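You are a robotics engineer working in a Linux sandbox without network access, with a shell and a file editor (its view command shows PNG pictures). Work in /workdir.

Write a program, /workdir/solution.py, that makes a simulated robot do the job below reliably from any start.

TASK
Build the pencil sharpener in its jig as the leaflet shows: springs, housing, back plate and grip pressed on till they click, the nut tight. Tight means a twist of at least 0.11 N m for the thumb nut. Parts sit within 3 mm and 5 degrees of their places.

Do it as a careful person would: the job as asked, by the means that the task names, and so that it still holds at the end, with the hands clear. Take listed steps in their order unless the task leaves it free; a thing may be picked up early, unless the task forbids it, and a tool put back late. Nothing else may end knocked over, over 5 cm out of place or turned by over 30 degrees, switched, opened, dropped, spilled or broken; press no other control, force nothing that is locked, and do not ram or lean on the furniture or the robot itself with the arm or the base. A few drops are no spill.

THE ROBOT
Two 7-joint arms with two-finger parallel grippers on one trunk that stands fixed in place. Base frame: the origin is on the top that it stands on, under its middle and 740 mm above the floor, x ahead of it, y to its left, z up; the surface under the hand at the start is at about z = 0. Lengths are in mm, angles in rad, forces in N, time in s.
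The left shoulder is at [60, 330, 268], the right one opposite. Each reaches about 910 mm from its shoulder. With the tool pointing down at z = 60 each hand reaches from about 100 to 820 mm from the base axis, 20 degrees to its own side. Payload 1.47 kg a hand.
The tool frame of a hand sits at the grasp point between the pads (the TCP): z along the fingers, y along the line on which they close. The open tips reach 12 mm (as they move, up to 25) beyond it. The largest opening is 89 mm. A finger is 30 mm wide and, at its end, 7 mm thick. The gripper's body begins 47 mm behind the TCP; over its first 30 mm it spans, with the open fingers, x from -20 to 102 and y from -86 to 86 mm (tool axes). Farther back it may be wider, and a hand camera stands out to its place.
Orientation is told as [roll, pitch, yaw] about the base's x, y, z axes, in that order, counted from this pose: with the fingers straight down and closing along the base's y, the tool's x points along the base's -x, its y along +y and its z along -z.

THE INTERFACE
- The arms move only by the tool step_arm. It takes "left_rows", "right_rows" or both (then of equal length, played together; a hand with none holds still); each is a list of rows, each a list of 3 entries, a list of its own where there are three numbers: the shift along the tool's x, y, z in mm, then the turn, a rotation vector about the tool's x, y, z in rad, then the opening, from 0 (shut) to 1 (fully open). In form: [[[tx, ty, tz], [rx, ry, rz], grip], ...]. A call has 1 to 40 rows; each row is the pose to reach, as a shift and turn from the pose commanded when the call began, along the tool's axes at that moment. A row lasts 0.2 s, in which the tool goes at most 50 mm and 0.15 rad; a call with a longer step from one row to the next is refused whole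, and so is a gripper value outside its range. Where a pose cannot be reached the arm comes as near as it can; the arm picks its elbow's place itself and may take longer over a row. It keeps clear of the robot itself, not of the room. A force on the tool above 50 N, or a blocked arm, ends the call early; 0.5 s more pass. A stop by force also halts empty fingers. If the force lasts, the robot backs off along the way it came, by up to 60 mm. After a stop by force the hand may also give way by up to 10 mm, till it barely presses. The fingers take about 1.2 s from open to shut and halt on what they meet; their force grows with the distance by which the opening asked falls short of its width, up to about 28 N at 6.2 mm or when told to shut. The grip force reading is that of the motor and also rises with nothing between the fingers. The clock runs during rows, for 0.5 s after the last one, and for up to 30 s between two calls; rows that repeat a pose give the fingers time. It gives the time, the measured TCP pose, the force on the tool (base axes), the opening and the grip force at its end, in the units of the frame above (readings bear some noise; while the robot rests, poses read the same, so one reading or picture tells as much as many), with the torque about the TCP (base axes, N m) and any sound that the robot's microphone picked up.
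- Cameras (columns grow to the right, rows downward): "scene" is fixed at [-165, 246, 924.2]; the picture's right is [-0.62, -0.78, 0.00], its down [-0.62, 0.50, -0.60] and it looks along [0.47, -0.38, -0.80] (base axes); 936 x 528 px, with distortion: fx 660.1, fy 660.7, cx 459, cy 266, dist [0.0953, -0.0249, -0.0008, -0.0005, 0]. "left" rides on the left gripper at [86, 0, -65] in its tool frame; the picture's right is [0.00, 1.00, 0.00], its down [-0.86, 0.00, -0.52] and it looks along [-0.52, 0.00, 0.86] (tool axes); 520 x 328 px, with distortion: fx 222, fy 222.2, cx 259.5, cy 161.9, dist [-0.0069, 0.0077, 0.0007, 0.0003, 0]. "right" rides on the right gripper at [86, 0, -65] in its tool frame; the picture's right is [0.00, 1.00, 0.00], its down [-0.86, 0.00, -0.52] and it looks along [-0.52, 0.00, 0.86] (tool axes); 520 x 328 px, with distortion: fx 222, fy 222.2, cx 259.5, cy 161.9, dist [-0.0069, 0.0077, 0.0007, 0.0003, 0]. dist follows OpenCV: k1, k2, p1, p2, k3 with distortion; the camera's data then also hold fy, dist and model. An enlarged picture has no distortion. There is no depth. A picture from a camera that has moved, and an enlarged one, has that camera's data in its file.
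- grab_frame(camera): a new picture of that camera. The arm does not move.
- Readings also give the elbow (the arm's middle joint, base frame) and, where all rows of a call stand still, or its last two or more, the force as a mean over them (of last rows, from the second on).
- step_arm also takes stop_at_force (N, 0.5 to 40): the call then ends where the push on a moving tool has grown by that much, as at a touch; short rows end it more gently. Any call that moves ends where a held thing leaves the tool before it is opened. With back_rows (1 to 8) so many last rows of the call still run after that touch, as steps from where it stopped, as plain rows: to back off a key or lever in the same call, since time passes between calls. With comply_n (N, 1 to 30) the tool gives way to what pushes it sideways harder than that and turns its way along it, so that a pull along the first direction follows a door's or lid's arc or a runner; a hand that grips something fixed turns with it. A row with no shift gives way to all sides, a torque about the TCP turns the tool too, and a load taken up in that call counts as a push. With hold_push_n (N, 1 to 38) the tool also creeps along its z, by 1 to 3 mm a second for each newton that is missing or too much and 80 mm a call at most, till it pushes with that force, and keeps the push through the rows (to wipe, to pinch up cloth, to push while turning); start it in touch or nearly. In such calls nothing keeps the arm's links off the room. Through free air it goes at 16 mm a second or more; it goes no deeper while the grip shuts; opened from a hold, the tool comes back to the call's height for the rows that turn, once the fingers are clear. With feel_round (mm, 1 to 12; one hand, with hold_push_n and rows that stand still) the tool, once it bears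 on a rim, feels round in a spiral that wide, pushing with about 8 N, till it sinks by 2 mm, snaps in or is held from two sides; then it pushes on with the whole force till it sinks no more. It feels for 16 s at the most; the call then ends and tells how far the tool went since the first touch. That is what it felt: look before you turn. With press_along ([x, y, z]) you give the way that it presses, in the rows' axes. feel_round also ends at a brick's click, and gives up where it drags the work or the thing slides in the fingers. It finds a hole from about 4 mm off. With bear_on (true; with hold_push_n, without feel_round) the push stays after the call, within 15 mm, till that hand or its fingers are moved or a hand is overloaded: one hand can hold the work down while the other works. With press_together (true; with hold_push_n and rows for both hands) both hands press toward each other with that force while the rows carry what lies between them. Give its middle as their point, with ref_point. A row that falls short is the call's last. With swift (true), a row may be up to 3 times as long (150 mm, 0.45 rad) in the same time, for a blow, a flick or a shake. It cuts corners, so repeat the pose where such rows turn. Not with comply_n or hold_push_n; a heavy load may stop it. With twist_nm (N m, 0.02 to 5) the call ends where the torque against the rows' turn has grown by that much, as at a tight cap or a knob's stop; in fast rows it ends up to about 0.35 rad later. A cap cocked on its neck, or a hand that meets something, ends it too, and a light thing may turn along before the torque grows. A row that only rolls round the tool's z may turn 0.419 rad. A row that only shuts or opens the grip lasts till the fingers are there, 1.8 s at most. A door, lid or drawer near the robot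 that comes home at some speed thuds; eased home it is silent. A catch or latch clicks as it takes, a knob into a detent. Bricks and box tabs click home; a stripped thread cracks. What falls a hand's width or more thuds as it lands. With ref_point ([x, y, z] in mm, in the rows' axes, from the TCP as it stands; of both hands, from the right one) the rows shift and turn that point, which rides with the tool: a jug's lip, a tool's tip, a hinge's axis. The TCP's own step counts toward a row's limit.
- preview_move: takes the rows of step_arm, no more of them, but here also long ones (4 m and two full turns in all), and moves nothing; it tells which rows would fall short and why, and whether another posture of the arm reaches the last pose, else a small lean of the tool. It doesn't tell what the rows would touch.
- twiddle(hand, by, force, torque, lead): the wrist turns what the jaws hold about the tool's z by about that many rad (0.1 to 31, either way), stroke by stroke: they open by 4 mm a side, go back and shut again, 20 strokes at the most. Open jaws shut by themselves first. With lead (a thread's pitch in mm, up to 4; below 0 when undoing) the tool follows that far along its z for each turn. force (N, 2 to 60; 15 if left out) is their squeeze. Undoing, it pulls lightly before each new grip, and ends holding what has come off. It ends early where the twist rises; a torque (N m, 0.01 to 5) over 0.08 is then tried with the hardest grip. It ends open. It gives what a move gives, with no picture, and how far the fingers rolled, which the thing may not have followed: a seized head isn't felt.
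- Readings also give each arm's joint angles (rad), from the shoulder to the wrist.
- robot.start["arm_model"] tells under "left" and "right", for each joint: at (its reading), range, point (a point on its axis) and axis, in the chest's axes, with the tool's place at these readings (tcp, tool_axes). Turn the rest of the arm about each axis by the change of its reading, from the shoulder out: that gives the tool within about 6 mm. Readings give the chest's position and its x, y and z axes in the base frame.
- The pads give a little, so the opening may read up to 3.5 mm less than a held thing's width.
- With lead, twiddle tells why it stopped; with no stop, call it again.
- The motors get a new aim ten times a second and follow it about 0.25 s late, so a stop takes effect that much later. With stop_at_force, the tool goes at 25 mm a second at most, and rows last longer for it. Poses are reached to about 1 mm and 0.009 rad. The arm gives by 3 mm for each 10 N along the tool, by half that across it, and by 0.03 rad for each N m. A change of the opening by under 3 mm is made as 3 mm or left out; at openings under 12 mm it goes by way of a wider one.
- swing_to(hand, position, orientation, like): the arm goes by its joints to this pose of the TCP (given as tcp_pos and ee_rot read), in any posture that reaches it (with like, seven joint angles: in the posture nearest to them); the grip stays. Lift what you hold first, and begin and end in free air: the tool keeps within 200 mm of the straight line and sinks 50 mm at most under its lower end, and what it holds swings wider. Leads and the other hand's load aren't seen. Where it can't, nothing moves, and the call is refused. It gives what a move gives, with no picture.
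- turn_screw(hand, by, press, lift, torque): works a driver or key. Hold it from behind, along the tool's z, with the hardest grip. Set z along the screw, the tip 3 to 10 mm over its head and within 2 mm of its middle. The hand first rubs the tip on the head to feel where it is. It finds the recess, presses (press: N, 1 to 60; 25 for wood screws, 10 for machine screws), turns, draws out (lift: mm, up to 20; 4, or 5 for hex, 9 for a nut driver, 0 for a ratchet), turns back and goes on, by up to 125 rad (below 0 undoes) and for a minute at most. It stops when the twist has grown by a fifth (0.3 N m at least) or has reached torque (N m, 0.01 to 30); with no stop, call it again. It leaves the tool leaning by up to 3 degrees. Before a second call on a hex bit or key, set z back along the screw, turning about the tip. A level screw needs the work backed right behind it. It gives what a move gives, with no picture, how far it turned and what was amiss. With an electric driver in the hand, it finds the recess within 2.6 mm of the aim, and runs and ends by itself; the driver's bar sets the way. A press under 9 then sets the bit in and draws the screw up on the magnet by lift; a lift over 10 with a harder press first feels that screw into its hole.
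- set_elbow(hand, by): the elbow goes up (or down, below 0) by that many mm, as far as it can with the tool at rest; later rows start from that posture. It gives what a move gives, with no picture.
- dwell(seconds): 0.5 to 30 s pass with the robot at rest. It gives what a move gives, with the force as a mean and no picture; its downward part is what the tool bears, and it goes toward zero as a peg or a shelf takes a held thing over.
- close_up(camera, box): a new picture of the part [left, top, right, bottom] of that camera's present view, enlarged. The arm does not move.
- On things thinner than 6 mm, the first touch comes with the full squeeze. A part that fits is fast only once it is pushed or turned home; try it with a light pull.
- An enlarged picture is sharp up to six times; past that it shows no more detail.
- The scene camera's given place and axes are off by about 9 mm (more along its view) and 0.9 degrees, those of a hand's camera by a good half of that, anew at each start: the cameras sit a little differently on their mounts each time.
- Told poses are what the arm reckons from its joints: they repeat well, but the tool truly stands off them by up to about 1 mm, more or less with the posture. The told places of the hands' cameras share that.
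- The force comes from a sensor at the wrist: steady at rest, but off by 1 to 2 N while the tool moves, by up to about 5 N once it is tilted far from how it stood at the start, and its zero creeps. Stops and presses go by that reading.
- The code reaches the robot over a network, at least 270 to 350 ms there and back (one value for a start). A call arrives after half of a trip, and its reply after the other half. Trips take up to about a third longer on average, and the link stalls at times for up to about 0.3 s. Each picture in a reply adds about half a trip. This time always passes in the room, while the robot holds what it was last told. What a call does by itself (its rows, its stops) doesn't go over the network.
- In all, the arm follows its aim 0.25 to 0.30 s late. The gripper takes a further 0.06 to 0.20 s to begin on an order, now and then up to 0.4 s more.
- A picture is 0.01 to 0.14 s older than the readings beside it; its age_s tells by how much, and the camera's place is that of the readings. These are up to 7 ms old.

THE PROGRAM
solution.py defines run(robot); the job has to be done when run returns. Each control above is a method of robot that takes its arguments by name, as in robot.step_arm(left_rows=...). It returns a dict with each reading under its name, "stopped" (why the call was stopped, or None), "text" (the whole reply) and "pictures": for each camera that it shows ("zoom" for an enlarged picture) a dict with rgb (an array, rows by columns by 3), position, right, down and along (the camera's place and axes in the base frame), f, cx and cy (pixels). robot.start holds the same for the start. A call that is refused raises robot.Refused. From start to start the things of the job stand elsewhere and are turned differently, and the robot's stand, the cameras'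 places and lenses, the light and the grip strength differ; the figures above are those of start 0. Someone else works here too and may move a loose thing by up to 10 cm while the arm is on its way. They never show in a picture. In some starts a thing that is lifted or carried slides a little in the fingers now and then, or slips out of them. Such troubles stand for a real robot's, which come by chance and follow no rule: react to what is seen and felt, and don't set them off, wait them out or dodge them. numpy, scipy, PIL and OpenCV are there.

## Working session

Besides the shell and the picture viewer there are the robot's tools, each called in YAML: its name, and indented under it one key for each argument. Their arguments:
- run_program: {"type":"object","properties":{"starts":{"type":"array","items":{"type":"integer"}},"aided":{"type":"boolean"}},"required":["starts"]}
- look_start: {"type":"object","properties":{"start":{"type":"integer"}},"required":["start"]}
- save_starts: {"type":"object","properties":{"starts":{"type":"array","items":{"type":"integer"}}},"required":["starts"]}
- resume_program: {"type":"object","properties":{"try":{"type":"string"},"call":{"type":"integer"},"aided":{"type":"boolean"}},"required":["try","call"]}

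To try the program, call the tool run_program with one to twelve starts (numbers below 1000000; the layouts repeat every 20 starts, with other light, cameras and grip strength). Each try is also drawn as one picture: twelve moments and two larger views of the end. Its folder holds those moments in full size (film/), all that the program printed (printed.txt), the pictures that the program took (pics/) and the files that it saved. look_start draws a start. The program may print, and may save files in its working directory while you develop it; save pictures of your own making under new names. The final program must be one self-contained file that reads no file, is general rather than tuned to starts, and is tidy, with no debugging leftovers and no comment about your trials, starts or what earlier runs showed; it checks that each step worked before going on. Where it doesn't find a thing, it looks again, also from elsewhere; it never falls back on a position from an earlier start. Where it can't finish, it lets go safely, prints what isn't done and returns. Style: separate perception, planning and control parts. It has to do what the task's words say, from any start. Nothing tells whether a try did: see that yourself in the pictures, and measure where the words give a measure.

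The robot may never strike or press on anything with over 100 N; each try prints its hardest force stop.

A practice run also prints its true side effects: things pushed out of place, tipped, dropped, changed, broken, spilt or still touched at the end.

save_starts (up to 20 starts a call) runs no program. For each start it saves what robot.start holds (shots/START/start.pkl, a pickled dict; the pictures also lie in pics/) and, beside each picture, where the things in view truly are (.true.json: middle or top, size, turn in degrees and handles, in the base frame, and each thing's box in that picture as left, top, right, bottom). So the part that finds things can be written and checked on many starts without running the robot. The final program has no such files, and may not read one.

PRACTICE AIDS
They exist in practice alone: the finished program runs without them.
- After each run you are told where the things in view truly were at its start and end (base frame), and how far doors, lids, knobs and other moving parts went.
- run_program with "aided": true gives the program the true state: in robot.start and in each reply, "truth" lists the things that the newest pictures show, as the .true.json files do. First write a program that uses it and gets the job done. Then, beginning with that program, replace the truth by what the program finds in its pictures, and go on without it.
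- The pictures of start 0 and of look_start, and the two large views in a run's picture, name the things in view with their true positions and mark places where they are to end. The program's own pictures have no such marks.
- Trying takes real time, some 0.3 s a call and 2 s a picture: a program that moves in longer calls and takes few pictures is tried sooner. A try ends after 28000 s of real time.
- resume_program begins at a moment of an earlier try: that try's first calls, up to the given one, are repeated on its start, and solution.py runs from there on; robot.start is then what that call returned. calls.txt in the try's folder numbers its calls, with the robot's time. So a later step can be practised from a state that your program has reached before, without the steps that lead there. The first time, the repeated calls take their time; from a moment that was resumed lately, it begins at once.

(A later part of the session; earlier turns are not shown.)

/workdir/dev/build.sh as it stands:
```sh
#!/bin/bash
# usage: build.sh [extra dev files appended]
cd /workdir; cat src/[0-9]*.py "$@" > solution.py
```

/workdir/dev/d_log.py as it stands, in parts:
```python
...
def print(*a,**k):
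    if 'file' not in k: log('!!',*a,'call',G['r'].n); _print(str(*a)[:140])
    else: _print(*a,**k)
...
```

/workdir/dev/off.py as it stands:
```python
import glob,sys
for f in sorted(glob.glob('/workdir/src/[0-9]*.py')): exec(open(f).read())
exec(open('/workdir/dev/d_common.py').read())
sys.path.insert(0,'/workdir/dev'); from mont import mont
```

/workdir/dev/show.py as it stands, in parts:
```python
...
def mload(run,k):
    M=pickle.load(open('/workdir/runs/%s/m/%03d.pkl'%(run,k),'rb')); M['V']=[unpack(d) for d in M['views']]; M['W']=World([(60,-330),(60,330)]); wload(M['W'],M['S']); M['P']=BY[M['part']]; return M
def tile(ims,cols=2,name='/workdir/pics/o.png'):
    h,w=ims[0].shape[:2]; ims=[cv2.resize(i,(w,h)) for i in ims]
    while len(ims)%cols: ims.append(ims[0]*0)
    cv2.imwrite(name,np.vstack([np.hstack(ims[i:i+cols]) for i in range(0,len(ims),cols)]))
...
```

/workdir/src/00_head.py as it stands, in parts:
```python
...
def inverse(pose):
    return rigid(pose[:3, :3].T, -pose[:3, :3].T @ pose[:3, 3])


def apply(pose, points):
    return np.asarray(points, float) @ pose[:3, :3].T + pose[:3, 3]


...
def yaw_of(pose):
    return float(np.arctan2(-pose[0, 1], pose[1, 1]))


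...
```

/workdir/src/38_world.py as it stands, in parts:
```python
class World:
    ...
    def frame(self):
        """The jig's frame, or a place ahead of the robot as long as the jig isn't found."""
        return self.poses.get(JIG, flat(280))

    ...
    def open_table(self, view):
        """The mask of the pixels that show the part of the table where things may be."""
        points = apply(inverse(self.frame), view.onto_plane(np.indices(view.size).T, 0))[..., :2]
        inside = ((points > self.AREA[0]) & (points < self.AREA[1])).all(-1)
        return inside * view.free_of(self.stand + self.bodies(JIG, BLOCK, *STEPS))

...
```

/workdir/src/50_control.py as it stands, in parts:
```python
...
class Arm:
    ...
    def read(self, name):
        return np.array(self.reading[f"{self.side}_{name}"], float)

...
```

```bash
cd /workdir; awk '/== fit the spindle/,0' runs/058_start170/log.txt | cut -c1-200 | sed -n 1,100p
```

```text
== fit the spindle call 855 t 1596.7 real 2260 cpu 358 pics 233
   approach right fit [269.28   0.39 136.17   1.39   0.  ] w8 aside0.0 lean0.0 c0.3 t1605.0
  138 locate pegged block 0.69 [-0.2 -0.2 -0.0|-0.000 0.000 -0.001] True truth[-0.1 -0.7  5.8] yaw -78.0 tilt 0
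  139 locate spindle 0.69 [0.3 0.1 -0.0|-0.000 0.000 0.001] True truth[-0.3  0.5 -0.4] yaw -78.0 tilt 0
  140 locate spindle 0.70 [0.0 -0.1 -0.0|-0.000 0.000 -0.001] True truth[-0.2  0.6 -0.3] yaw -78.0 tilt 0
  141 locate_held spindle 0.68 (firm 0.68 loose 0.69) [0.7 0.1 -0.3|0.003 0.005 0.003]  truth[-0.3  0.2  0. ] yaw -78.0 tilt 0
  142 locate_held spindle 0.71 (firm 0.71 loose 0.72) [0.5 0.1 -0.3|0.002 0.003 -0.005]  truth[-0.2  0.6 -0.4] yaw -78.0 tilt 0
   grasp w 8.0 now 8.0 F[0.3 0.5 0.3]
DROP B spindle [ 279.21 -199.6    71.99]
!! Setback in 'fit the spindle': dropped on purpose. call 871
   seek spindle 0.14 [ 247.16 -246.38]
   seek_fallen 143 spindle 0.42 at [ 249.35 -239.5     9.76] tilt 1.66 views 6 truth[-1.7  0.6 -3.9] yaw -176.0 tilt 95
   approach right FETCH [198.65   0.22  73.75   1.45   0.  ] w8 aside-13 lean0 c3.7 t1679.8
  144 locate spindle 0.31 [-0.2 -0.5 -0.1|-0.001 0.001 0.000] True truth[-2.2  0.4 -3.9] yaw -176.0 tilt 95
   # 899 step_arm touch  [253.5, -285.2, 30.3] t 1683.5
!! Setback in 'fit the spindle': the fingers met something beside the spindle. call 899
   seek spindle 0.10 [ 214.26 -295.15]
   seek_fallen 145 spindle 0.47 at [ 253.76 -238.7     8.57] tilt 1.64 views 6 truth[-2.7 -0.3  0.1] yaw -176.0 tilt 95
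   approach right FETCH [198.72   0.09  65.57   1.52  -0.  ] w8 aside13 lean0 c3.7 t1739.7
  146 locate spindle 0.33 [3.9 -0.8 0.5|-0.006 -0.032 -0.002] True truth[-0.2  0.4  0. ] yaw -176.0 tilt 95
   LAPSE 926 [198.72   0.09  65.57   1.52  -0.  ] -> [197.11   0.09  25.77   1.55   0.  ] at [197.63   0.09  65.6    1.53  -0.  ] ['[0.5 -1.6 0.0|0.000 -0.000 0.033]', '[0.5 -1.6 -39.8|0.000 -0.000 0.
   LAPSE 927 [197.59   0.09  65.57   1.54   0.  ] -> [197.11   0.09  25.77   1.55   0.  ] at [197.74   0.09  65.6    1.53  -0.  ] ['[0.1 -0.5 -39.8|0.000 -0.000 0.010]'] ['stop_at_force'] time_s: 1742
   LAPSE 928 [197.59   0.09  65.57   1.54   0.  ] -> [197.11   0.09  25.77   1.55   0.  ] at [197.74   0.09  65.6    1.53  -0.  ] ['[0.1 -0.5 -39.8|0.000 -0.000 0.010]'] ['stop_at_force'] time_s: 1743
   SHORT [198.72   0.09  65.57   1.52  -0.  ] -> [197.11   0.09  25.77   1.55   0.  ] at [197.74   0.09  65.6    1.53  -0.  ] J [-0.15 -0.79  0.39  3.16  0.4   0.77 -1.78] time_s: 1743.7 left_tcp_pos:
!! Setback in 'fit the spindle': the fingers met something beside the spindle. call 928
   seek spindle 0.20 [ 246.35 -262.09]
   seek_fallen 147 spindle 0.43 at [ 250.51 -239.19    8.7 ] tilt 1.65 views 6 truth[-0.5  0.1  0.5] yaw -176.0 tilt 95
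   approach right FETCH [196.97   0.09  65.59   1.53   0.  ] w8 aside13 lean0 c5.2 t1804.1
  148 locate spindle 0.36 [0.2 -0.2 0.5|-0.003 -0.013 -0.001] True truth[-0.9  0.7  0.5] yaw -176.0 tilt 95
  149 locate spindle 0.51 [-0.1 -0.2 0.1|0.000 0.001 0.000] True truth[-0.9  0.8  0.3] yaw -176.0 tilt 95
  150 locate_held spindle 0.51 (firm 0.51 loose 0.53) [-0.2 0.0 0.5|-0.002 -0.007 -0.008]  truth[-0.2  0.6  0. ] yaw -176.0 tilt 94
  151 locate_held spindle 0.63 (firm 0.63 loose 0.65) [-0.3 0.1 0.6|-0.003 -0.004 -0.008]  truth[-0.4  0.2 -0.3] yaw -176.0 tilt 94
   grasp w 7.6 now 7.6 F[0.5 0.1 0.8]
  152 locate_held spindle 0.63 (firm 0.63 loose 0.65) [-0.3 0.0 0.5|-0.002 -0.002 -0.009]  truth[-0.4  0.2 -0.3] yaw -176.0 tilt 94
   # 968 step_arm touch  [292.7, -463.1, 25.6] t 1828.9
   set_down [268.11  -0.52  60.6    2.16  -0.  ]
   seek spindle 0.12 [ 202.33 -534.8 ]
   seek_fallen 153 spindle 0.17 at [ 179.76 -372.84   17.11] tilt 0.15 views 6 truth[108.2 -61.8 -54.1] yaw -176.0 tilt 95
   seek spindle 0.14 [ 292.86 -392.22]
   seek_fallen 154 spindle 0.54 at [ 291.51 -388.39    8.74] tilt 1.63 views 6 truth[-7.9 -1.5 -4.6] yaw -176.0 tilt 95
   approach right FETCH [326.97  -0.74  73.77   2.37  -1.1 ] w8 aside-16 lean-1.1 c0.5 t1904.5
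  155 locate spindle 0.30 [-0.4 4.7 2.1|0.034 0.004 -0.002] False truth[-4.8  0.7 -4.6] yaw -176.0 tilt 95
!! Setback in 'fit the spindle': the spindle isn't where it was. call 1004
   seek spindle 0.14 [ 201.56 -535.54]
   seek_fallen 156 spindle 0.19 at [ 185.1 -377.2   19.3] tilt 0.46 views 6 truth[114.4 -62.7 -53.4] yaw -176.0 tilt 95
   seek spindle 0.14 [ 294.1  -396.39]
   seek_fallen 157 spindle 0.55 at [ 291.7  -388.13    9.06] tilt 1.63 views 6 truth[-10.5  -2.   -3.9] yaw -176.0 tilt 95
   approach right FETCH [330.22  -0.74  72.85   2.39  -1.1 ] w8 aside-16 lean-1.1 c0.5 t1977.7
  158 locate spindle 0.24 [-2.4 2.9 2.7|0.017 0.016 -0.001] False truth[-7.9  0.8 -4. ] yaw -176.0 tilt 95
!! Setback in 'fit the spindle': the spindle isn't where it was. call 1038
   seek spindle 0.12 [ 201.85 -535.41]
   seek_fallen 159 spindle 0.19 at [ 176.02 -355.51    1.14] tilt 0.53 views 6 truth[ 99.1 -55.1 -30.7] yaw -176.0 tilt 95
!! capped
== end call 1059 t 2025.3 real 2706 cpu 505 pics 295
```

```bash
cd /workdir; awk '/== fit the housing/,/== fit the back/' runs/058_start162/log.txt | cut -c1-220 | sed -n 1,140p
```

```text
== fit the housing call 462 t 746.3 real 1098 cpu 99 pics 141
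   approach right fit [615.85   1.08  98.57  -0.87  -0.  ] w58 aside0.0 lean0.0 c0.2 t756.9
  121 locate housing 0.83 [-0.2 -1.0 -0.3|0.000 -0.000 -0.003] True truth[-0.7 -0.2 -0.1] yaw -78.0 tilt 0
  122 locate housing 0.82 [-0.1 0.0 -0.1|-0.000 -0.000 -0.000] True truth[-0.6 -0.2  0. ] yaw -78.0 tilt 0
  123 locate_held housing 0.79 (firm 0.79 loose 0.79) [-0.1 -0.3 -0.2|-0.002 -0.001 -0.000]  truth[-0.8 -0.4 -0.3] yaw -78.0 tilt 0
  124 locate_held housing 0.87 (firm 0.87 loose 0.87) [-0.1 -0.3 -0.2|-0.002 -0.002 0.000]  truth[-0.2 -0.1 -0.3] yaw -78.0 tilt 0
   grasp w 58.0 now 58.0 F[ 0.9  0.8 -1. ]
DROP B housing [347.57 101.15  82.26]
!! Setback in 'fit the housing': dropped on purpose. call 478
   seek housing 0.29 [374.71  92.61]
   seek_fallen 125 housing 0.81 at [364.41 116.87  29.07] tilt 1.57 views 6 truth[ 0.  -0.1  0.1] yaw 22.0 tilt 90
   approach right FETCH [516.36   0.94 105.39  -0.56  -0.  ] w52.0 aside-14 lean0 c6.3 t825.1
  126 locate housing 0.87 [0.1 0.1 0.1|-0.000 0.000 -0.000] True truth[-0.1 -0.   0. ] yaw 22.0 tilt 90
  127 locate housing 0.85 [0.1 0.2 -0.4|-0.000 -0.001 -0.000] True truth[-0.  -0.4 -0.2] yaw 22.0 tilt 90
  128 locate_held housing 0.81 (firm 0.81 loose 0.81) [-0.4 -0.3 -0.7|-0.001 -0.007 -0.000]  truth[-0.1 -0.3 -0.3] yaw 103.0 tilt 90
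  129 locate_held housing 0.83 (firm 0.83 loose 0.83) [-0.3 -0.4 -0.7|-0.000 -0.007 -0.002]  truth[ 0.1 -0.6  0.1] yaw 33.0 tilt 90
   grasp w 51.7 now 51.7 F[ 1.   1.2 -0.9]
  130 locate_held housing 0.83 (firm 0.83 loose 0.83) [-0.3 -0.4 -0.7|-0.000 -0.006 -0.001]  truth[ 0.1 -0.6 -0.9] yaw 2.0 tilt 90
   # 512 step_arm touch  [390.3, 160.6, 59.0] t 858.6
   set_down [591.63   0.98  94.    -1.38  -0.  ]
   seek housing 0.25 [399.09 153.15]
   seek_fallen 131 housing 0.86 at [411.64 179.92  29.34] tilt 1.57 views 6 truth[-0.5 -0.2 -0.2] yaw -23.0 tilt 90
   approach right FETCH [403.37   1.06 108.75   0.11  -1.1 ] w3 aside-16 lean-1.1 c0.0 t904.0
  132 locate housing 0.90 [0.2 0.0 -0.3|0.000 -0.001 -0.000] True truth[-0.8 -0.4 -0.2] yaw -23.0 tilt 90
   # 535 step_arm stopped in row 4 (right hand): the arm was blocked (hand on something outside); the commanded pose is now the measured one  [285.9, 102.4, 76.8] t 910.6
!! Setback in 'fit the housing': the fingers met something beside the housing. call 535
   # 536 step_arm stopped in row 1 (right hand): the arm was blocked (forearm on something outside); the commanded pose is now the measured one  [288.3, 102.2, 81.1] t 913.0
!! Setback in 'fit the housing': a move of the right arm ended early: stopped in row 1 (right hand): the arm was blocked (forearm on something outside); the commanded pose is now the measured one. call 536
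   LAPSE 537 [483.62   1.08  81.1    0.09  -1.1 ] -> [483.62   1.08 124.94   0.09  -0.  ] at [488.57   1.09 124.8    0.08   0.  ] ['[-39.1 -0.0 19.9|0.000 0.000 0.000]', '[-39.1 -0.0 19.9|0.000 -0.138 0.000]', '[-39.1 -0
   LAPSE 538 [483.62   1.08 124.94   0.09  -0.14] -> [483.62   1.08 124.94   0.09  -0.  ] at [489.     1.09 125.     0.08   0.14] ['[0.0 0.0 0.0|0.000 -0.137 0.000]'] [] time_s: 916.9 | right_tcp_pos: [287.5, 103.0, 125.
   LAPSE 539 [483.62   1.08 124.94   0.09  -0.14] -> [483.62   1.08 124.94   0.09  -0.  ] at [488.49   1.09 124.9    0.08   0.27] ['[0.0 0.0 0.0|0.000 -0.137 0.000]'] [] time_s: 918.0 | right_tcp_pos: [286.4, 103.0, 124.
  133 seated drawer 0.20 [0.3 -0.4 -0.1|-0.011 -0.009 0.008] seat [-0.5 -0.7 -0.0|-0.011 -0.009 0.005] False truth[1.  0.4 4.1] yaw -90.0 tilt 14
  134 seated drawer 0.28 [0.1 1.0 -0.1|0.016 0.005 -0.003] seat [-0.8 0.7 -0.0|0.016 0.005 -0.006] False truth[ 0.8 -0.3  4.2] yaw -90.0 tilt 14
  135 seated drawer 0.19 [0.6 -0.6 0.1|0.002 -0.005 0.000] seat [-0.2 -1.0 0.1|0.002 -0.005 -0.003] False truth[0.5 1.  4. ] yaw -90.0 tilt 14
!! Setback in 'fit the housing': the drawer isn't in its seat. call 555
   seek drawer 0.06 [304.08 -61.93]
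   seek_fallen 136 drawer 0.51 at [ 249.47 -170.2    27.92] tilt 0.24 views 6 truth[ 0.   0.2 -0.2] yaw -90.0 tilt 14
   approach right fit [227.97   0.78 136.7   -0.77  -0.24] w46 aside0.0 lean0.0 c0.2 t1004.2
  137 locate drawer 0.53 [0.0 0.0 0.0|-0.001 0.000 -0.002] True truth[ 0.   0.2 -0.2] yaw -90.0 tilt 14
  138 locate drawer 0.52 [0.2 0.1 0.2|-0.000 0.000 -0.001] True truth[-0.2  0.  -0.4] yaw -90.0 tilt 14
  139 locate_held drawer 0.57 (firm 0.57 loose 0.57) [-0.7 -0.3 0.2|0.003 -0.011 -0.001]  truth[-0.1  0.2 -0.6] yaw -90.0 tilt 14
  140 locate_held drawer 0.61 (firm 0.61 loose 0.61) [-0.7 -0.3 0.1|0.002 -0.010 -0.000]  truth[ 0.1  0.2 -0.6] yaw -90.0 tilt 14
   grasp w 46.0 now 46.0 F[ 1.1  1.  -0.6]
  141 locate_held drawer 0.61 (firm 0.61 loose 0.61) [-0.4 -0.3 -0.1|0.001 -0.010 -0.003]  truth[ 0.7 -0.2 -0.7] yaw -90.0 tilt 0
  142 locate_held drawer 0.59 (firm 0.59 loose 0.59) [-0.7 -0.3 0.2|0.003 -0.008 0.000]  truth[ 0.2 -0.4 -0.2] yaw -90.0 tilt 0
  143 locate_jig jig 0.60 [-0.1 0.1 0.1|0.000 0.000 -0.001]  
  144 locate_fitted front plate 0.63 [-0.3 -0.1 0.0|-0.000 -0.000 -0.001] seat [-0.8 -0.3 0.1|-0.000 -0.000 0.001]  truth[ 0.1 -0.8 -0. ] yaw -90.0 tilt 0
   line_up 16 [0.4 -0.4 -0.4|0.000 0.002 -0.003]
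   # 605 step_arm touch  [241.3, -169.7, 78.6] t 1037.7
   feel_down [0.4 -0.7 0.7|0.000 0.002 -0.003] F[1.1 0.8 0.2] w46.0
  145 locate_fitted drawer 0.48 [-0.4 -0.2 0.0|-0.000 -0.000 -0.000] seat [-1.5 0.1 0.0|-0.000 -0.000 -0.003]  truth[ 0.8 -0.2 -0. ] yaw -90.0 tilt 0
  146 seated drawer 0.52 [0.6 -0.2 0.7|-0.002 -0.010 0.001] seat [-0.5 0.1 0.7|-0.002 -0.010 -0.001] True truth[-0.  -0.3 -0.7] yaw -90.0 tilt 0
   seek housing 0.26 [400.09 155.74]
   seek_fallen 147 housing 0.86 at [411.53 180.16  29.17] tilt 1.57 views 6 truth[-0.4 -0.4 -0. ] yaw -23.0 tilt 90
   approach right FETCH [403.63   1.06 108.58   0.11  -1.1 ] w3 aside-16 lean-1.1 c1.5 t1084.5
  148 locate housing 0.90 [0.8 0.1 -0.3|0.000 -0.001 -0.000] True truth[-1.3 -0.4 -0.1] yaw -23.0 tilt 90
   # 629 step_arm stopped in row 4 (right hand): the arm was blocked (forearm on something outside); the commanded pose is now the measured one  [294.9, 102.5, 68.9] t 1090.3
!! Setback in 'fit the housing': the fingers met something beside the housing. call 629
   # 630 step_arm stopped in row 1 (right hand): the arm was blocked (forearm on something outside); the commanded pose is now the measured one  [302.1, 101.8, 75.2] t 1091.5
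!! Setback in 'fit the housing': a move of the right arm ended early: stopped in row 1 (right hand): the arm was blocked (forearm on something outside); the commanded pose is now the measured one. call 630
   # 631 step_arm stopped in row 1 (right hand): the arm was blocked (forearm on something outside); the commanded pose is now the measured one  [309.2, 101.4, 82.4] t 1092.7
   LAPSE 632 [489.72   1.08  82.4    0.09  -1.1 ] -> [489.72   1.08 244.94   0.09   0.  ] at [490.66   1.05 243.3    0.09  -0.04] ['[-35.6 -0.0 18.1|0.000 0.000 0.000]', '[-71.3 -0.0 36.3|0.000 0.000 0.000]', '[-106.9 -0
   LAPSE 633 [489.72   1.08 243.3    0.09  -0.04] -> [489.72   1.08 244.94   0.09   0.  ] at [491.34   1.05 245.5    0.09   0.  ] ['[-0.1 -0.0 1.6|0.000 -0.042 0.000]'] [] time_s: 1097.0 | right_tcp_pos: [303.5, 96.9, 24
   LAPSE 634 [489.72   1.08 244.94   0.09   0.  ] -> [489.72   1.08 244.94   0.09   0.  ] at [491.25   1.05 245.4    0.09   0.  ] ['[0.0 0.0 0.0|-0.000 0.000 0.000]'] [] time_s: 1098.1 | right_tcp_pos: [303.5, 96.8, 245.
  149 locate_fitted drawer 0.48 [1.2 0.3 0.0|-0.000 0.000 -0.012] seat [-0.4 0.3 0.1|-0.000 0.000 -0.015]  truth[ 0.6 -0.5 -0. ] yaw -91.0 tilt 0
  150 seated drawer 0.50 [1.2 0.1 0.6|-0.004 0.005 -0.010] seat [-0.4 0.2 0.6|-0.004 0.005 -0.012] True truth[ 0.5 -0.4 -0.6] yaw -91.0 tilt 0
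   seek housing 0.27 [400.3  155.64]
   seek_fallen 151 housing 0.85 at [411.72 180.12  28.99] tilt 1.57 views 6 truth[-0.6 -0.4  0.2] yaw -23.0 tilt 90
   approach right FETCH [403.57   1.06 108.41   0.11  -1.1 ] w3 aside-16 lean-1.1 c3.0 t1149.8
  152 locate housing 0.87 [0.6 0.1 -0.0|0.000 -0.002 0.000] True truth[-1.1 -0.3  0.1] yaw -23.0 tilt 90
   # 663 step_arm stopped in row 4 (right hand): the arm was blocked (hand on something outside); the commanded pose is now the measured one  [284.5, 103.2, 73.6] t 1156.4
!! Setback in 'fit the housing': the fingers met something beside the housing. call 663
   # 664 step_arm stopped in row 1 (right hand): the arm was blocked (forearm on something outside); the commanded pose is now the measured one  [287.1, 101.5, 77.2] t 1158.6
!! Setback in 'fit the housing': a move of the right arm ended early: stopped in row 1 (right hand): the arm was blocked (forearm on something outside); the commanded pose is now the measured one. call 664
   LAPSE 665 [484.99   1.08  77.2    0.09  -1.1 ] -> [484.99   1.08 244.94   0.09  -0.  ] at [487.59   1.09 244.4    0.08   0.  ] ['[-35.6 -0.0 18.1|0.000 0.000 0.000]', '[-71.3 -0.0 36.3|0.000 0.000 0.000]', '[-106.9 -0
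  153 seated drawer 0.16 [-0.1 -0.5 -0.0|-0.006 0.007 0.007] seat [-0.4 -0.1 0.0|-0.006 0.007 -0.008] False truth[ 1.5 -0.2  4. ] yaw -90.0 tilt 14
  154 seated drawer 0.28 [0.4 0.6 -0.1|0.016 0.004 0.001] seat [0.0 0.9 -0.0|0.016 0.004 -0.014] False truth[ 1.1 -0.6  4.1] yaw -90.0 tilt 14
  155 seated drawer 0.20 [-1.2 -1.4 0.2|0.005 0.042 0.004] seat [-1.5 -1.0 0.3|0.005 0.042 -0.011] False truth[1.6 1.1 3.8] yaw -90.0 tilt 14
!! Setback in 'fit the housing': the drawer isn't in its seat. call 683
   seek drawer 0.04 [ 305.47 -104.4 ]
   seek_fallen 156 drawer 0.50 at [ 250.85 -169.67   28.04] tilt 0.25 views 6 truth[-0.3 -0.3 -0.3] yaw -90.0 tilt 14
   approach right fit [229.03   0.77 136.89  -0.78  -0.25] w46 aside0.0 lean0.0 c0.2 t1252.3
  157 locate drawer 0.58 [0.0 0.2 -0.0|-0.001 0.000 -0.004] True truth[-0.3 -0.6 -0.2] yaw -90.0 tilt 14
  158 locate drawer 0.52 [0.2 -0.1 0.0|0.000 -0.000 0.002] True truth[-0.5 -0.5 -0.3] yaw -90.0 tilt 14
  159 locate_held drawer 0.57 (firm 0.57 loose 0.57) [-0.8 -0.2 -0.1|0.002 -0.014 0.001]  truth[-0.2  0.1 -0.6] yaw -91.0 tilt 14
  160 locate_held drawer 0.61 (firm 0.61 loose 0.61) [-0.8 -0.3 -0.2|0.001 -0.012 -0.001]  truth[ 0.1 -1.  -0.5] yaw -91.0 tilt 14
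   grasp w 46.0 now 46.0 F[ 0.9  1.1 -0.9]
  161 locate_held drawer 0.60 (firm 0.60 loose 0.60) [-0.4 -0.3 -0.4|-0.001 -0.013 -0.004]  truth[ 0.2 -0.8 -0.6] yaw -90.0 tilt 0
  162 locate_held drawer 0.59 (firm 0.59 loose 0.59) [-0.8 -0.3 -0.1|0.001 -0.012 -0.001]  truth[-0.4 -0.7 -0.8] yaw -90.0 tilt 0
  163 locate_jig jig 0.52 [0.3 0.6 0.1|-0.000 -0.000 0.002]  
  164 locate_fitted front plate 0.66 [0.4 0.4 0.0|0.000 0.000 -0.007] seat [-0.4 0.0 0.1|-0.000 -0.000 -0.006]  truth[-0.6 -0.8 -0.1] yaw -90.0 tilt 0
   line_up 16 [0.2 0.1 -0.0|0.002 -0.003 -0.001]
   # 731 step_arm touch  [242.2, -169.0, 78.8] t 1282.8
   feel_down [0.3 -0.2 0.6|-0.002 0.002 -0.002] F[0.9 0.7 0.5] w46.0
  165 locate_fitted drawer 0.50 [-0.0 -0.1 0.1|-0.000 0.000 -0.001] seat [-0.6 0.6 0.1|-0.000 0.000 -0.009]  truth[ 0.6 -0.2 -0.1] yaw -90.0 tilt 0
  166 seated drawer 0.51 [1.0 -0.1 0.6|-0.001 -0.010 0.000] seat [0.5 0.5 0.6|-0.001 -0.010 -0.008] True truth[-0.2 -0.2 -0.7] yaw -90.0 tilt 0
   seek housing 0.28 [399.89 155.63]
   seek_fallen 167 housing 0.85 at [411.35 180.09  29.06] tilt 1.57 views 6 truth[-0.3 -0.3  0.1] yaw -23.0 tilt 90
   approach right FETCH [591.44   0.98 105.37  -1.38  -0.  ] w52.0 aside-14 lean0 c6.5 t1329.8
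  168 locate housing 0.89 [0.5 0.1 -0.1|0.000 0.001 -0.000] True truth[-0.7 -0.2  0. ] yaw -23.0 tilt 90
  169 locate housing 0.74 [-0.2 0.4 -0.5|-0.000 0.000 -0.000] True truth[-0.7 -0.7 -0.3] yaw -23.0 tilt 90
  170 locate_held housing 0.81 (firm 0.81 loose 0.81) [0.1 -0.4 0.2|0.000 -0.004 -0.002]  truth[-0.8 -0.4 -0.4] yaw -85.0 tilt 90
  171 locate_held housing 0.81 (firm 0.81 loose 0.81) [0.2 -0.4 0.1|0.000 -0.003 -0.003]  truth[-0.4 -0.4 -0.1] yaw -17.0 tilt 90
   grasp w 51.7 now 51.7 F[ 0.9  0.5 -1.3]
  172 locate_held housing 0.80 (firm 0.80 loose 0.80) [0.2 -0.4 0.2|0.000 -0.004 -0.003]  truth[-0.4 -0.5 -0.2] yaw -41.0 tilt 90
   # 768 step_arm touch  [431.3, 180.9, 58.1] t 1351.1
   set_down [631.08   0.94  93.1   -1.34   0.  ]
  173 locate_fitted drawer 0.48 [-0.0 -0.0 0.0|-0.000 0.000 0.000] seat [-0.6 0.5 0.1|-0.000 0.000 -0.009]  truth[ 0.6 -0.1 -0.2] yaw -90.0 tilt 0
  174 seated drawer 0.50 [-0.0 -0.1 0.5|-0.001 0.004 0.001] seat [-0.6 0.5 0.6|-0.001 0.004 -0.008] True truth[ 0.5 -0.1 -0.6] yaw -90.0 tilt 0
   seek housing 0.27 [440.62 175.58]
   seek_fallen 175 housing 0.85 at [452.17 200.53  29.48] tilt 1.57 views 6 truth[-0.1 -0.7 -0.3] yaw -23.0 tilt 90
   approach right FETCH [441.26   1.   108.96   0.17  -1.1 ] w3 aside-16 lean-1.1 c0.0 t1407.4
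  176 locate housing 0.84 [0.7 0.1 -0.5|-0.000 -0.007 -0.000] True truth[-0.9 -1.1 -0.3] yaw -23.0 tilt 90
  177 locate housing 0.78 [-0.6 0.3 0.5|0.000 0.005 -0.000] True truth[-0.2 -0.8 -0.6] yaw -23.0 tilt 90
  178 locate_held housing 0.80 (firm 0.80 loose 0.80) [-0.0 0.0 1.2|-0.004 0.004 -0.002]  truth[-0.2 -0.5 -0.5] yaw 51.0 tilt 90
  179 locate_held housing 0.81 (firm 0.81 loose 0.81) [-0.1 -0.0 1.4|-0.002 0.002 -0.003]  truth[-0.6  0.2 -0.4] yaw -176.0 tilt 90
   grasp w 2.9 now 2.9 F[ 1.   0.6 -1.3]
  180 locate_held housing 0.82 (firm 0.82 loose 0.82) [-0.1 -0.0 1.4|-0.002 0.002 -0.003]  truth[-0.6  0.2 -0.4] yaw -172.0 tilt 90
   # 816 step_arm touch  [149.8, 133.6, 59.8] t 1441.8
   set_down [471.74   1.38  94.8   -0.21   0.47]
  181 locate_fitted drawer 0.48 [0.0 -0.2 0.0|-0.000 0.000 0.000] seat [-0.6 0.3 0.1|-0.000 0.000 -0.008]  truth[ 0.6  0.1 -0.2] yaw -90.0 tilt 0
  182 seated drawer 0.50 [-0.0 -0.2 0.5|-0.001 0.004 0.001] seat [-0.6 0.3 0.6|-0.001 0.004 -0.008] True truth[ 0.5  0.1 -0.6] yaw -90.0 tilt 0
   seek housing 0.88 [221.74  97.69]
   seek_fallen 183 housing 0.88 at [221.74  97.69   0.4 ] tilt 0.00 views 6 truth[ 0.2 -0.9 -0.4] yaw -113.0 tilt 0
   approach right fit [458.9    1.27  98.57  -1.67  -0.  ] w58 aside0.0 lean0.0 c0.4 t1493.7
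  184 locate housing 0.84 [0.3 0.1 -0.3|-0.000 -0.000 -0.000] True truth[-0.1 -0.8 -0.1] yaw -113.0 tilt 0
  185 locate housing 0.87 [-0.0 -0.0 -0.1|-0.000 -0.000 0.000] True truth[-0.1 -0.8 -0. ] yaw -113.0 tilt 0
  186 locate_held housing 0.84 (firm 0.84 loose 0.84) [-0.2 -0.3 -0.1|0.001 0.003 0.000]  truth[-0.3 -0.2 -0.2] yaw -113.0 tilt 0
  187 locate_held housing 0.89 (firm 0.89 loose 0.89) [-0.2 -0.3 -0.1|-0.001 0.003 0.000]  truth[-0.4 -0.6  0.5] yaw -113.0 tilt 0
   grasp w 58.0 now 58.0 F[ 1.3  0.5 -1.5]
  188 locate_held housing 0.89 (firm 0.89 loose 0.89) [-0.2 -0.3 -0.0|-0.000 0.002 0.000]  truth[-0.4  0.2  0.3] yaw -90.0 tilt 0
  189 locate_held housing 0.87 (firm 0.87 loose 0.87) [-0.2 -0.3 -0.0|-0.001 0.005 0.000]  truth[ 0.4 -0.9  0.4] yaw -90.0 tilt 0
  190 locate_jig jig 0.45 [-0.0 -0.2 -0.0|-0.000 0.000 -0.002]  
  191 locate_fitted front plate 0.58 [-0.1 0.1 0.0|-0.000 -0.000 0.004] seat [-0.5 0.2 0.2|-0.000 -0.000 -0.002]  truth[-0.4 -0.8 -0.1] yaw -90.0 tilt 0
   line_up 56 [0.2 0.4 -0.0|0.000 -0.007 0.004]
   feel_down [0.0 -0.4 7.6|0.002 0.005 -0.005] F[ 1.3  0.6 -1. ] w58.0
  192 locate_held housing 0.88 (firm 0.88 loose 0.88) [-0.2 -0.3 -0.1|-0.001 0.006 0.000]  truth[-0.5 -0.1 -0.6] yaw -90.0 tilt 0
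  193 locate_jig jig 0.54 [0.1 0.0 -0.1|-0.000 -0.000 -0.007]  
  194 locate_fitted front plate 0.58 [0.1 -0.1 0.0|-0.000 -0.000 0.001] seat [-0.4 0.1 0.2|-0.000 -0.000 -0.001]  truth[-0.7 -0.8 -0. ] yaw -90.0 tilt 0
   line_up 8 [-0.3 0.4 -0.0|0.001 0.003 0.001]
```

```bash
cd /workdir; cat dev/crop.py | head -50; cat src/36_fallen.py
```

```text
"""crop.py run:k ... : crops round the true place of the part, with the fit drawn"""
exec(open('/workdir/dev/show.py').read().split("if __name__")[0])
TN={'drawer':'clear drawer','roller':'fluted roller','grip':'crank grip','spring 1':'feed spring','spring 2':'feed spring'}
def crops(M,pose=None,n=3,draw=True,size=400,at=None):
    P=M['P']; pose=M['pose'] if pose is None else pose; c=apply(pose,P.shape.middle)
    T=[t for t in M['truth'] if t['name']==TN.get(P.name,P.name)]
    if T and at is None: c=np.array(min(T,key=lambda t:np.linalg.norm(t['centre']-c))['centre'])
    out=[]
    for v in M['V']:
        p=v.project(c); s=v.focal/np.linalg.norm(c-v.pose[:3,3]); h=int((np.ptp(P.shape.corners,axis=0).max()*.75+8)*s)
        if v.contains(p,h*0.3) and v.sample(v.clear,c[None])[0]>.5 and len(out)<n:
            im=cv2.resize(cv2.getRectSubPix(v.rgb[...,::-1].copy(),(2*h,2*h),tuple(map(float,p))),(size,size),interpolation=cv2.INTER_CUBIC)
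            if draw:
                tr=EdgeTrace(v,P.shape,pose,[],0)
                for q in ((tr.pixels-p)*size/(2*h)+size/2-.5).round().astype(int): cv2.circle(im,tuple(map(int,q)),0,(0,255,0),-1)
            out.append(im)
    return out+[np.zeros((size,size,3),np.uint8)]*(n-len(out))
if __name__=='__main__':
    ims=[]
    for a in sys.argv[1:]:
        run,k=a.split(':'); ims+=crops(mload(run,int(k)),draw=not os.environ.get('RAW'))
    tile(ims,3)
class StrayEdges:
    """The edges in a view's mask that no known body explains: for eight directions, how far each pixel is from the nearest one."""

    def __init__(self, view, mask, known):
        gx, gy, light = view.slopes(1.0)
        doubled = (gx * gx - gy * gy).sum(2) + 2j * (gx * gy).sum(2)
        edges = (np.abs(doubled) > (0.025 * light) ** 2) & (mask > 0)
        traces = [EdgeTrace(view, shape, pose, known, 0) for shape, pose in known]
        pixels = np.vstack([trace.pixels for trace in traces]).round().astype(int)
        normals = np.vstack([trace.normals for trace in traces]) @ (1, 1j)
        self.view, self.gaps = view, np.zeros((8, *edges.shape), np.float32)
        for gaps, turn in zip(self.gaps, np.exp(-0.25j * np.pi * np.arange(8))):
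            explained = np.zeros(edges.shape, np.uint8)
            explained[tuple(pixels[np.abs(np.angle(normals ** 2 * turn)) < 1.4].T[::-1])] = 1
            stray = edges & (np.abs(np.angle(doubled * turn)) < 0.6) & (cv2.dilate(explained, np.ones((9, 9))) == 0)
            gaps[:] = cv2.distanceTransform(np.uint8(~stray), cv2.DIST_L2, 3)
        self.pixels = np.argwhere(self.gaps.min(0) == 0)[:, ::-1]

    def match(self, edges, poses, width):
        """For each pose: the weight of the edge points that fall near stray edges, and of those that are in view."""
        points, tangents, _, radius, weights = (column.astype(np.float32) for column in edges)
        near = self.view.contains(self.view.project(apply_all(poses, points.mean(0))), -40)
        local = (inverse(self.view.pose) @ poses[near]).astype(np.float32).transpose(0, 2, 1)
        places = points @ local[:, :3, :3] + local[:, 3:, :3]
        normals = unit(np.cross(tangents @ local[:, :3, :3], places))
        places += radius[:, None] * normals
        scale = self.view.focal / np.maximum(places[..., 2:], 1.0)
        column, row = (self.view.centre + scale * places[..., :2]).clip(0, self.view.size - 1).round().astype(int).T
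        direction = np.round(np.arctan2(normals[..., 1], normals[..., 0]) * 8 / np.pi).astype(int).T % 8
        sums = np.zeros((2, len(poses)))
        sums[:, near] = weights @ np.exp(-self.gaps[direction, row, column] / (width * scale.T[0])), weights @ self.view.clear[row, column]
        return sums

    def scatter(self, part, levels, random, count):
        """Random poses in which a part rests at one of these levels, aslant if above the table, and touches a stray edge."""
        level, rests = random.choice(levels, count), part.shape.rests
        stances = rests[(random.normal((0, 0, 0.5), 1, (count, 3)) @ rests[:, 2, :3].T).argmax(1)]
        poses = (from_vector(np.outer(level > 3, (0, 0, 0, 1, 1, 0)) * random.normal(0, 0.25, (count, 6)))
                 @ from_vector(np.outer(random.uniform(-np.pi, np.pi, count), (0, 0, 0, 0, 0, 1))) @ stances)
        poses[:, 2, 3] += level
        touching = apply_all(poses, random.choice(part.shape.edges[0], count))
        poses[:, :3, 3] += self.view.onto_plane(random.choice(self.pixels, count), touching[:, 2:]) - touching
        return poses


def fallen_guesses(strays, part, levels):
    """Rough poses for a part that may lie in any way: many random ones climb towards the stray edges, and the best are kept."""
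    shape, random, free = part.shape, np.random.default_rng(0), float(max(levels) > 3)
    usable = np.flatnonzero((shape.edges[3] < 1) | ~shape.edges[2].any(1))
    edges = [column[usable[np.linspace(0, len(usable) - 1, 90).astype(int)]] for column in shape.edges]
    size, total = np.ptp(shape.corners, axis=0).max(), sum(len(stray.pixels) for stray in strays)

    def scores(poses, width):
        near, seen = np.sum([stray.match(edges, poses, width) for stray in strays], 0)
        return near / np.maximum(seen, (1 + free) * edges[4].sum())

    widths = np.geomspace(1 + size / 25, 0.6, 16)
    seeds = [stray.scatter(part, levels, random, 1 + 10000 * len(stray.pixels) // total) for stray in strays * 6]
    poses = np.vstack(seeds)[np.argsort(-np.concatenate([scores(batch, widths[0]) for batch in seeds]))[:400]]
    for width in widths:
        tries = np.repeat(poses, 16, 0)
        steps = from_vector(random.normal(0, width, (len(tries), 6)) * (1, 1, free, 2 * free / size, 2 * free / size, 2 / size))
        steps[::16] = np.eye(4)
        centres = apply_all(tries, shape.middle)
        steps[:, :3, 3] += centres - apply_all(steps[:, :3, :3] @ np.eye(3, 4), centres)
        tries = steps @ tries
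        tries[:, 2, 3] -= (tries[:, 2, :3] @ shape.corners.T + tries[:, 2, 3:]).min(1).clip(None, 0)
        rating = scores(tries, width).reshape(-1, 16)
        poses = tries[16 * np.arange(len(poses)) + rating.argmax(1)][np.argsort(-rating.max(1))]
    guesses = []
    for pose in poses:
        if all(np.abs(apply(pose - other, [(0, 0, 0), (0, 0, size)])).max() > size / 3 for other in guesses):
            guesses.append(pose)
    return guesses[:10]


def examine_fallen(views, part, known, slack, pose):
    """Fits a fallen part.  With more slack a fit is freer to match anything, and counts a little less; so does one upside down."""
    fit = examine(views, part.shape, pose, part.turns, known, slack)
    share = share_in_view(views, part.shape, fit.pose, known) * (part.shape.heights(fit.pose).min() > -1.5)
    return replace(fit, score=fit.score * min(1.0, 1.6 * share) * (1 - 0.04 * slack - 0.03 * (tilt_of(fit.pose) > 2.6)))


def search_fallen(strays, part, levels, known):
    """The best fit for a part that may lie in any way at one of these levels over the table, among the known bodies."""
    fitted = partial(examine_fallen, [stray.view for stray in strays], part, known, 2.0 if max(levels) > 3 else 0.3)
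    strays = [stray for stray in strays if len(stray.pixels)]
    best = best_of(map(fitted, fallen_guesses(strays, part, levels) if strays else []))
    return best_of([best, *map(fitted, look_alikes(part.shape, best.pose, part.turns))])




def right_way_up(views, pose):
    """The housing's pose, turned over if the lettering on its sides stands on its head: few letters are tall, and none hang low."""
    heights, vote = np.arange(18, 34.1, 0.25), 0.0
    x, z = np.meshgrid(np.arange(-70, 14, 0.3), heights)
    for view, y in product(views, BODY[2:]):
        points = apply(pose, np.dstack([x, np.full(x.shape, y), z]))
        sight = view.pose[:3, 3] - points.mean((0, 1))
        sharpness = np.sign(y) * (sight @ pose[:3, 1]) * view.focal / (sight @ sight)
        seen = view.sample(view.clear, points).min(0) > 0.99
        if sharpness > 0.5 and seen.mean() > 0.6:
            rows = np.log(view.sample(view.rgb, points)[:, seen, 0] + 6.0).mean(1)
            ink = np.linspace(rows[:6].mean(), rows[-6:].mean(), len(rows)) - rows
            ink = (ink - 0.15 * ink.max()).clip(0) + 1e-9
            vote += sharpness ** 2 * ink @ (heights - np.average(heights, weights=ink)) ** 3
    return pose if vote >= 0 else pose @ from_vector([0, 0, HOUSING.shape.height, np.pi, 0, 0])
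```

```bash
cd /workdir; dev/build.sh; python dev/show.py 058_start170 153 | cut -c1-200 | head
```

```text
(no output)
```

View /workdir/pics/o.png

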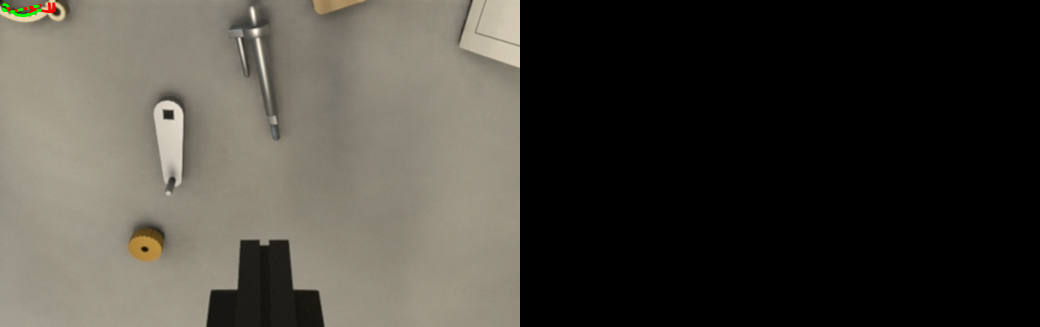

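```bash
cd /workdir; cat > /tmp/a.py <<'E'
exec(open('/workdir/dev/show.py').read().split("if __name__")[0])
M=mload('058_start170',153); W=M['W']
print(W.frame[:3,3].round(), np.degrees(yaw_of(W.frame)), apply(inverse(W.frame),W.last_seen[M['P']][:3,3]).round() if M['P'] in W.last_seen else None)
ims=[]
for v in M['V']:
    m=W.open_table(v); im=v.rgb[...,::-1].copy(); im[m==0]=(im[m==0]*0.5+np.array([0,0,100])).astype(np.uint8); ims.append(im)
tile(ims,3)
E
python /tmp/a.py | cut -c1-200
```

```text
[ 297. -120.    1.] 0.07589367043399067 [ -11. -270.    9.]
```

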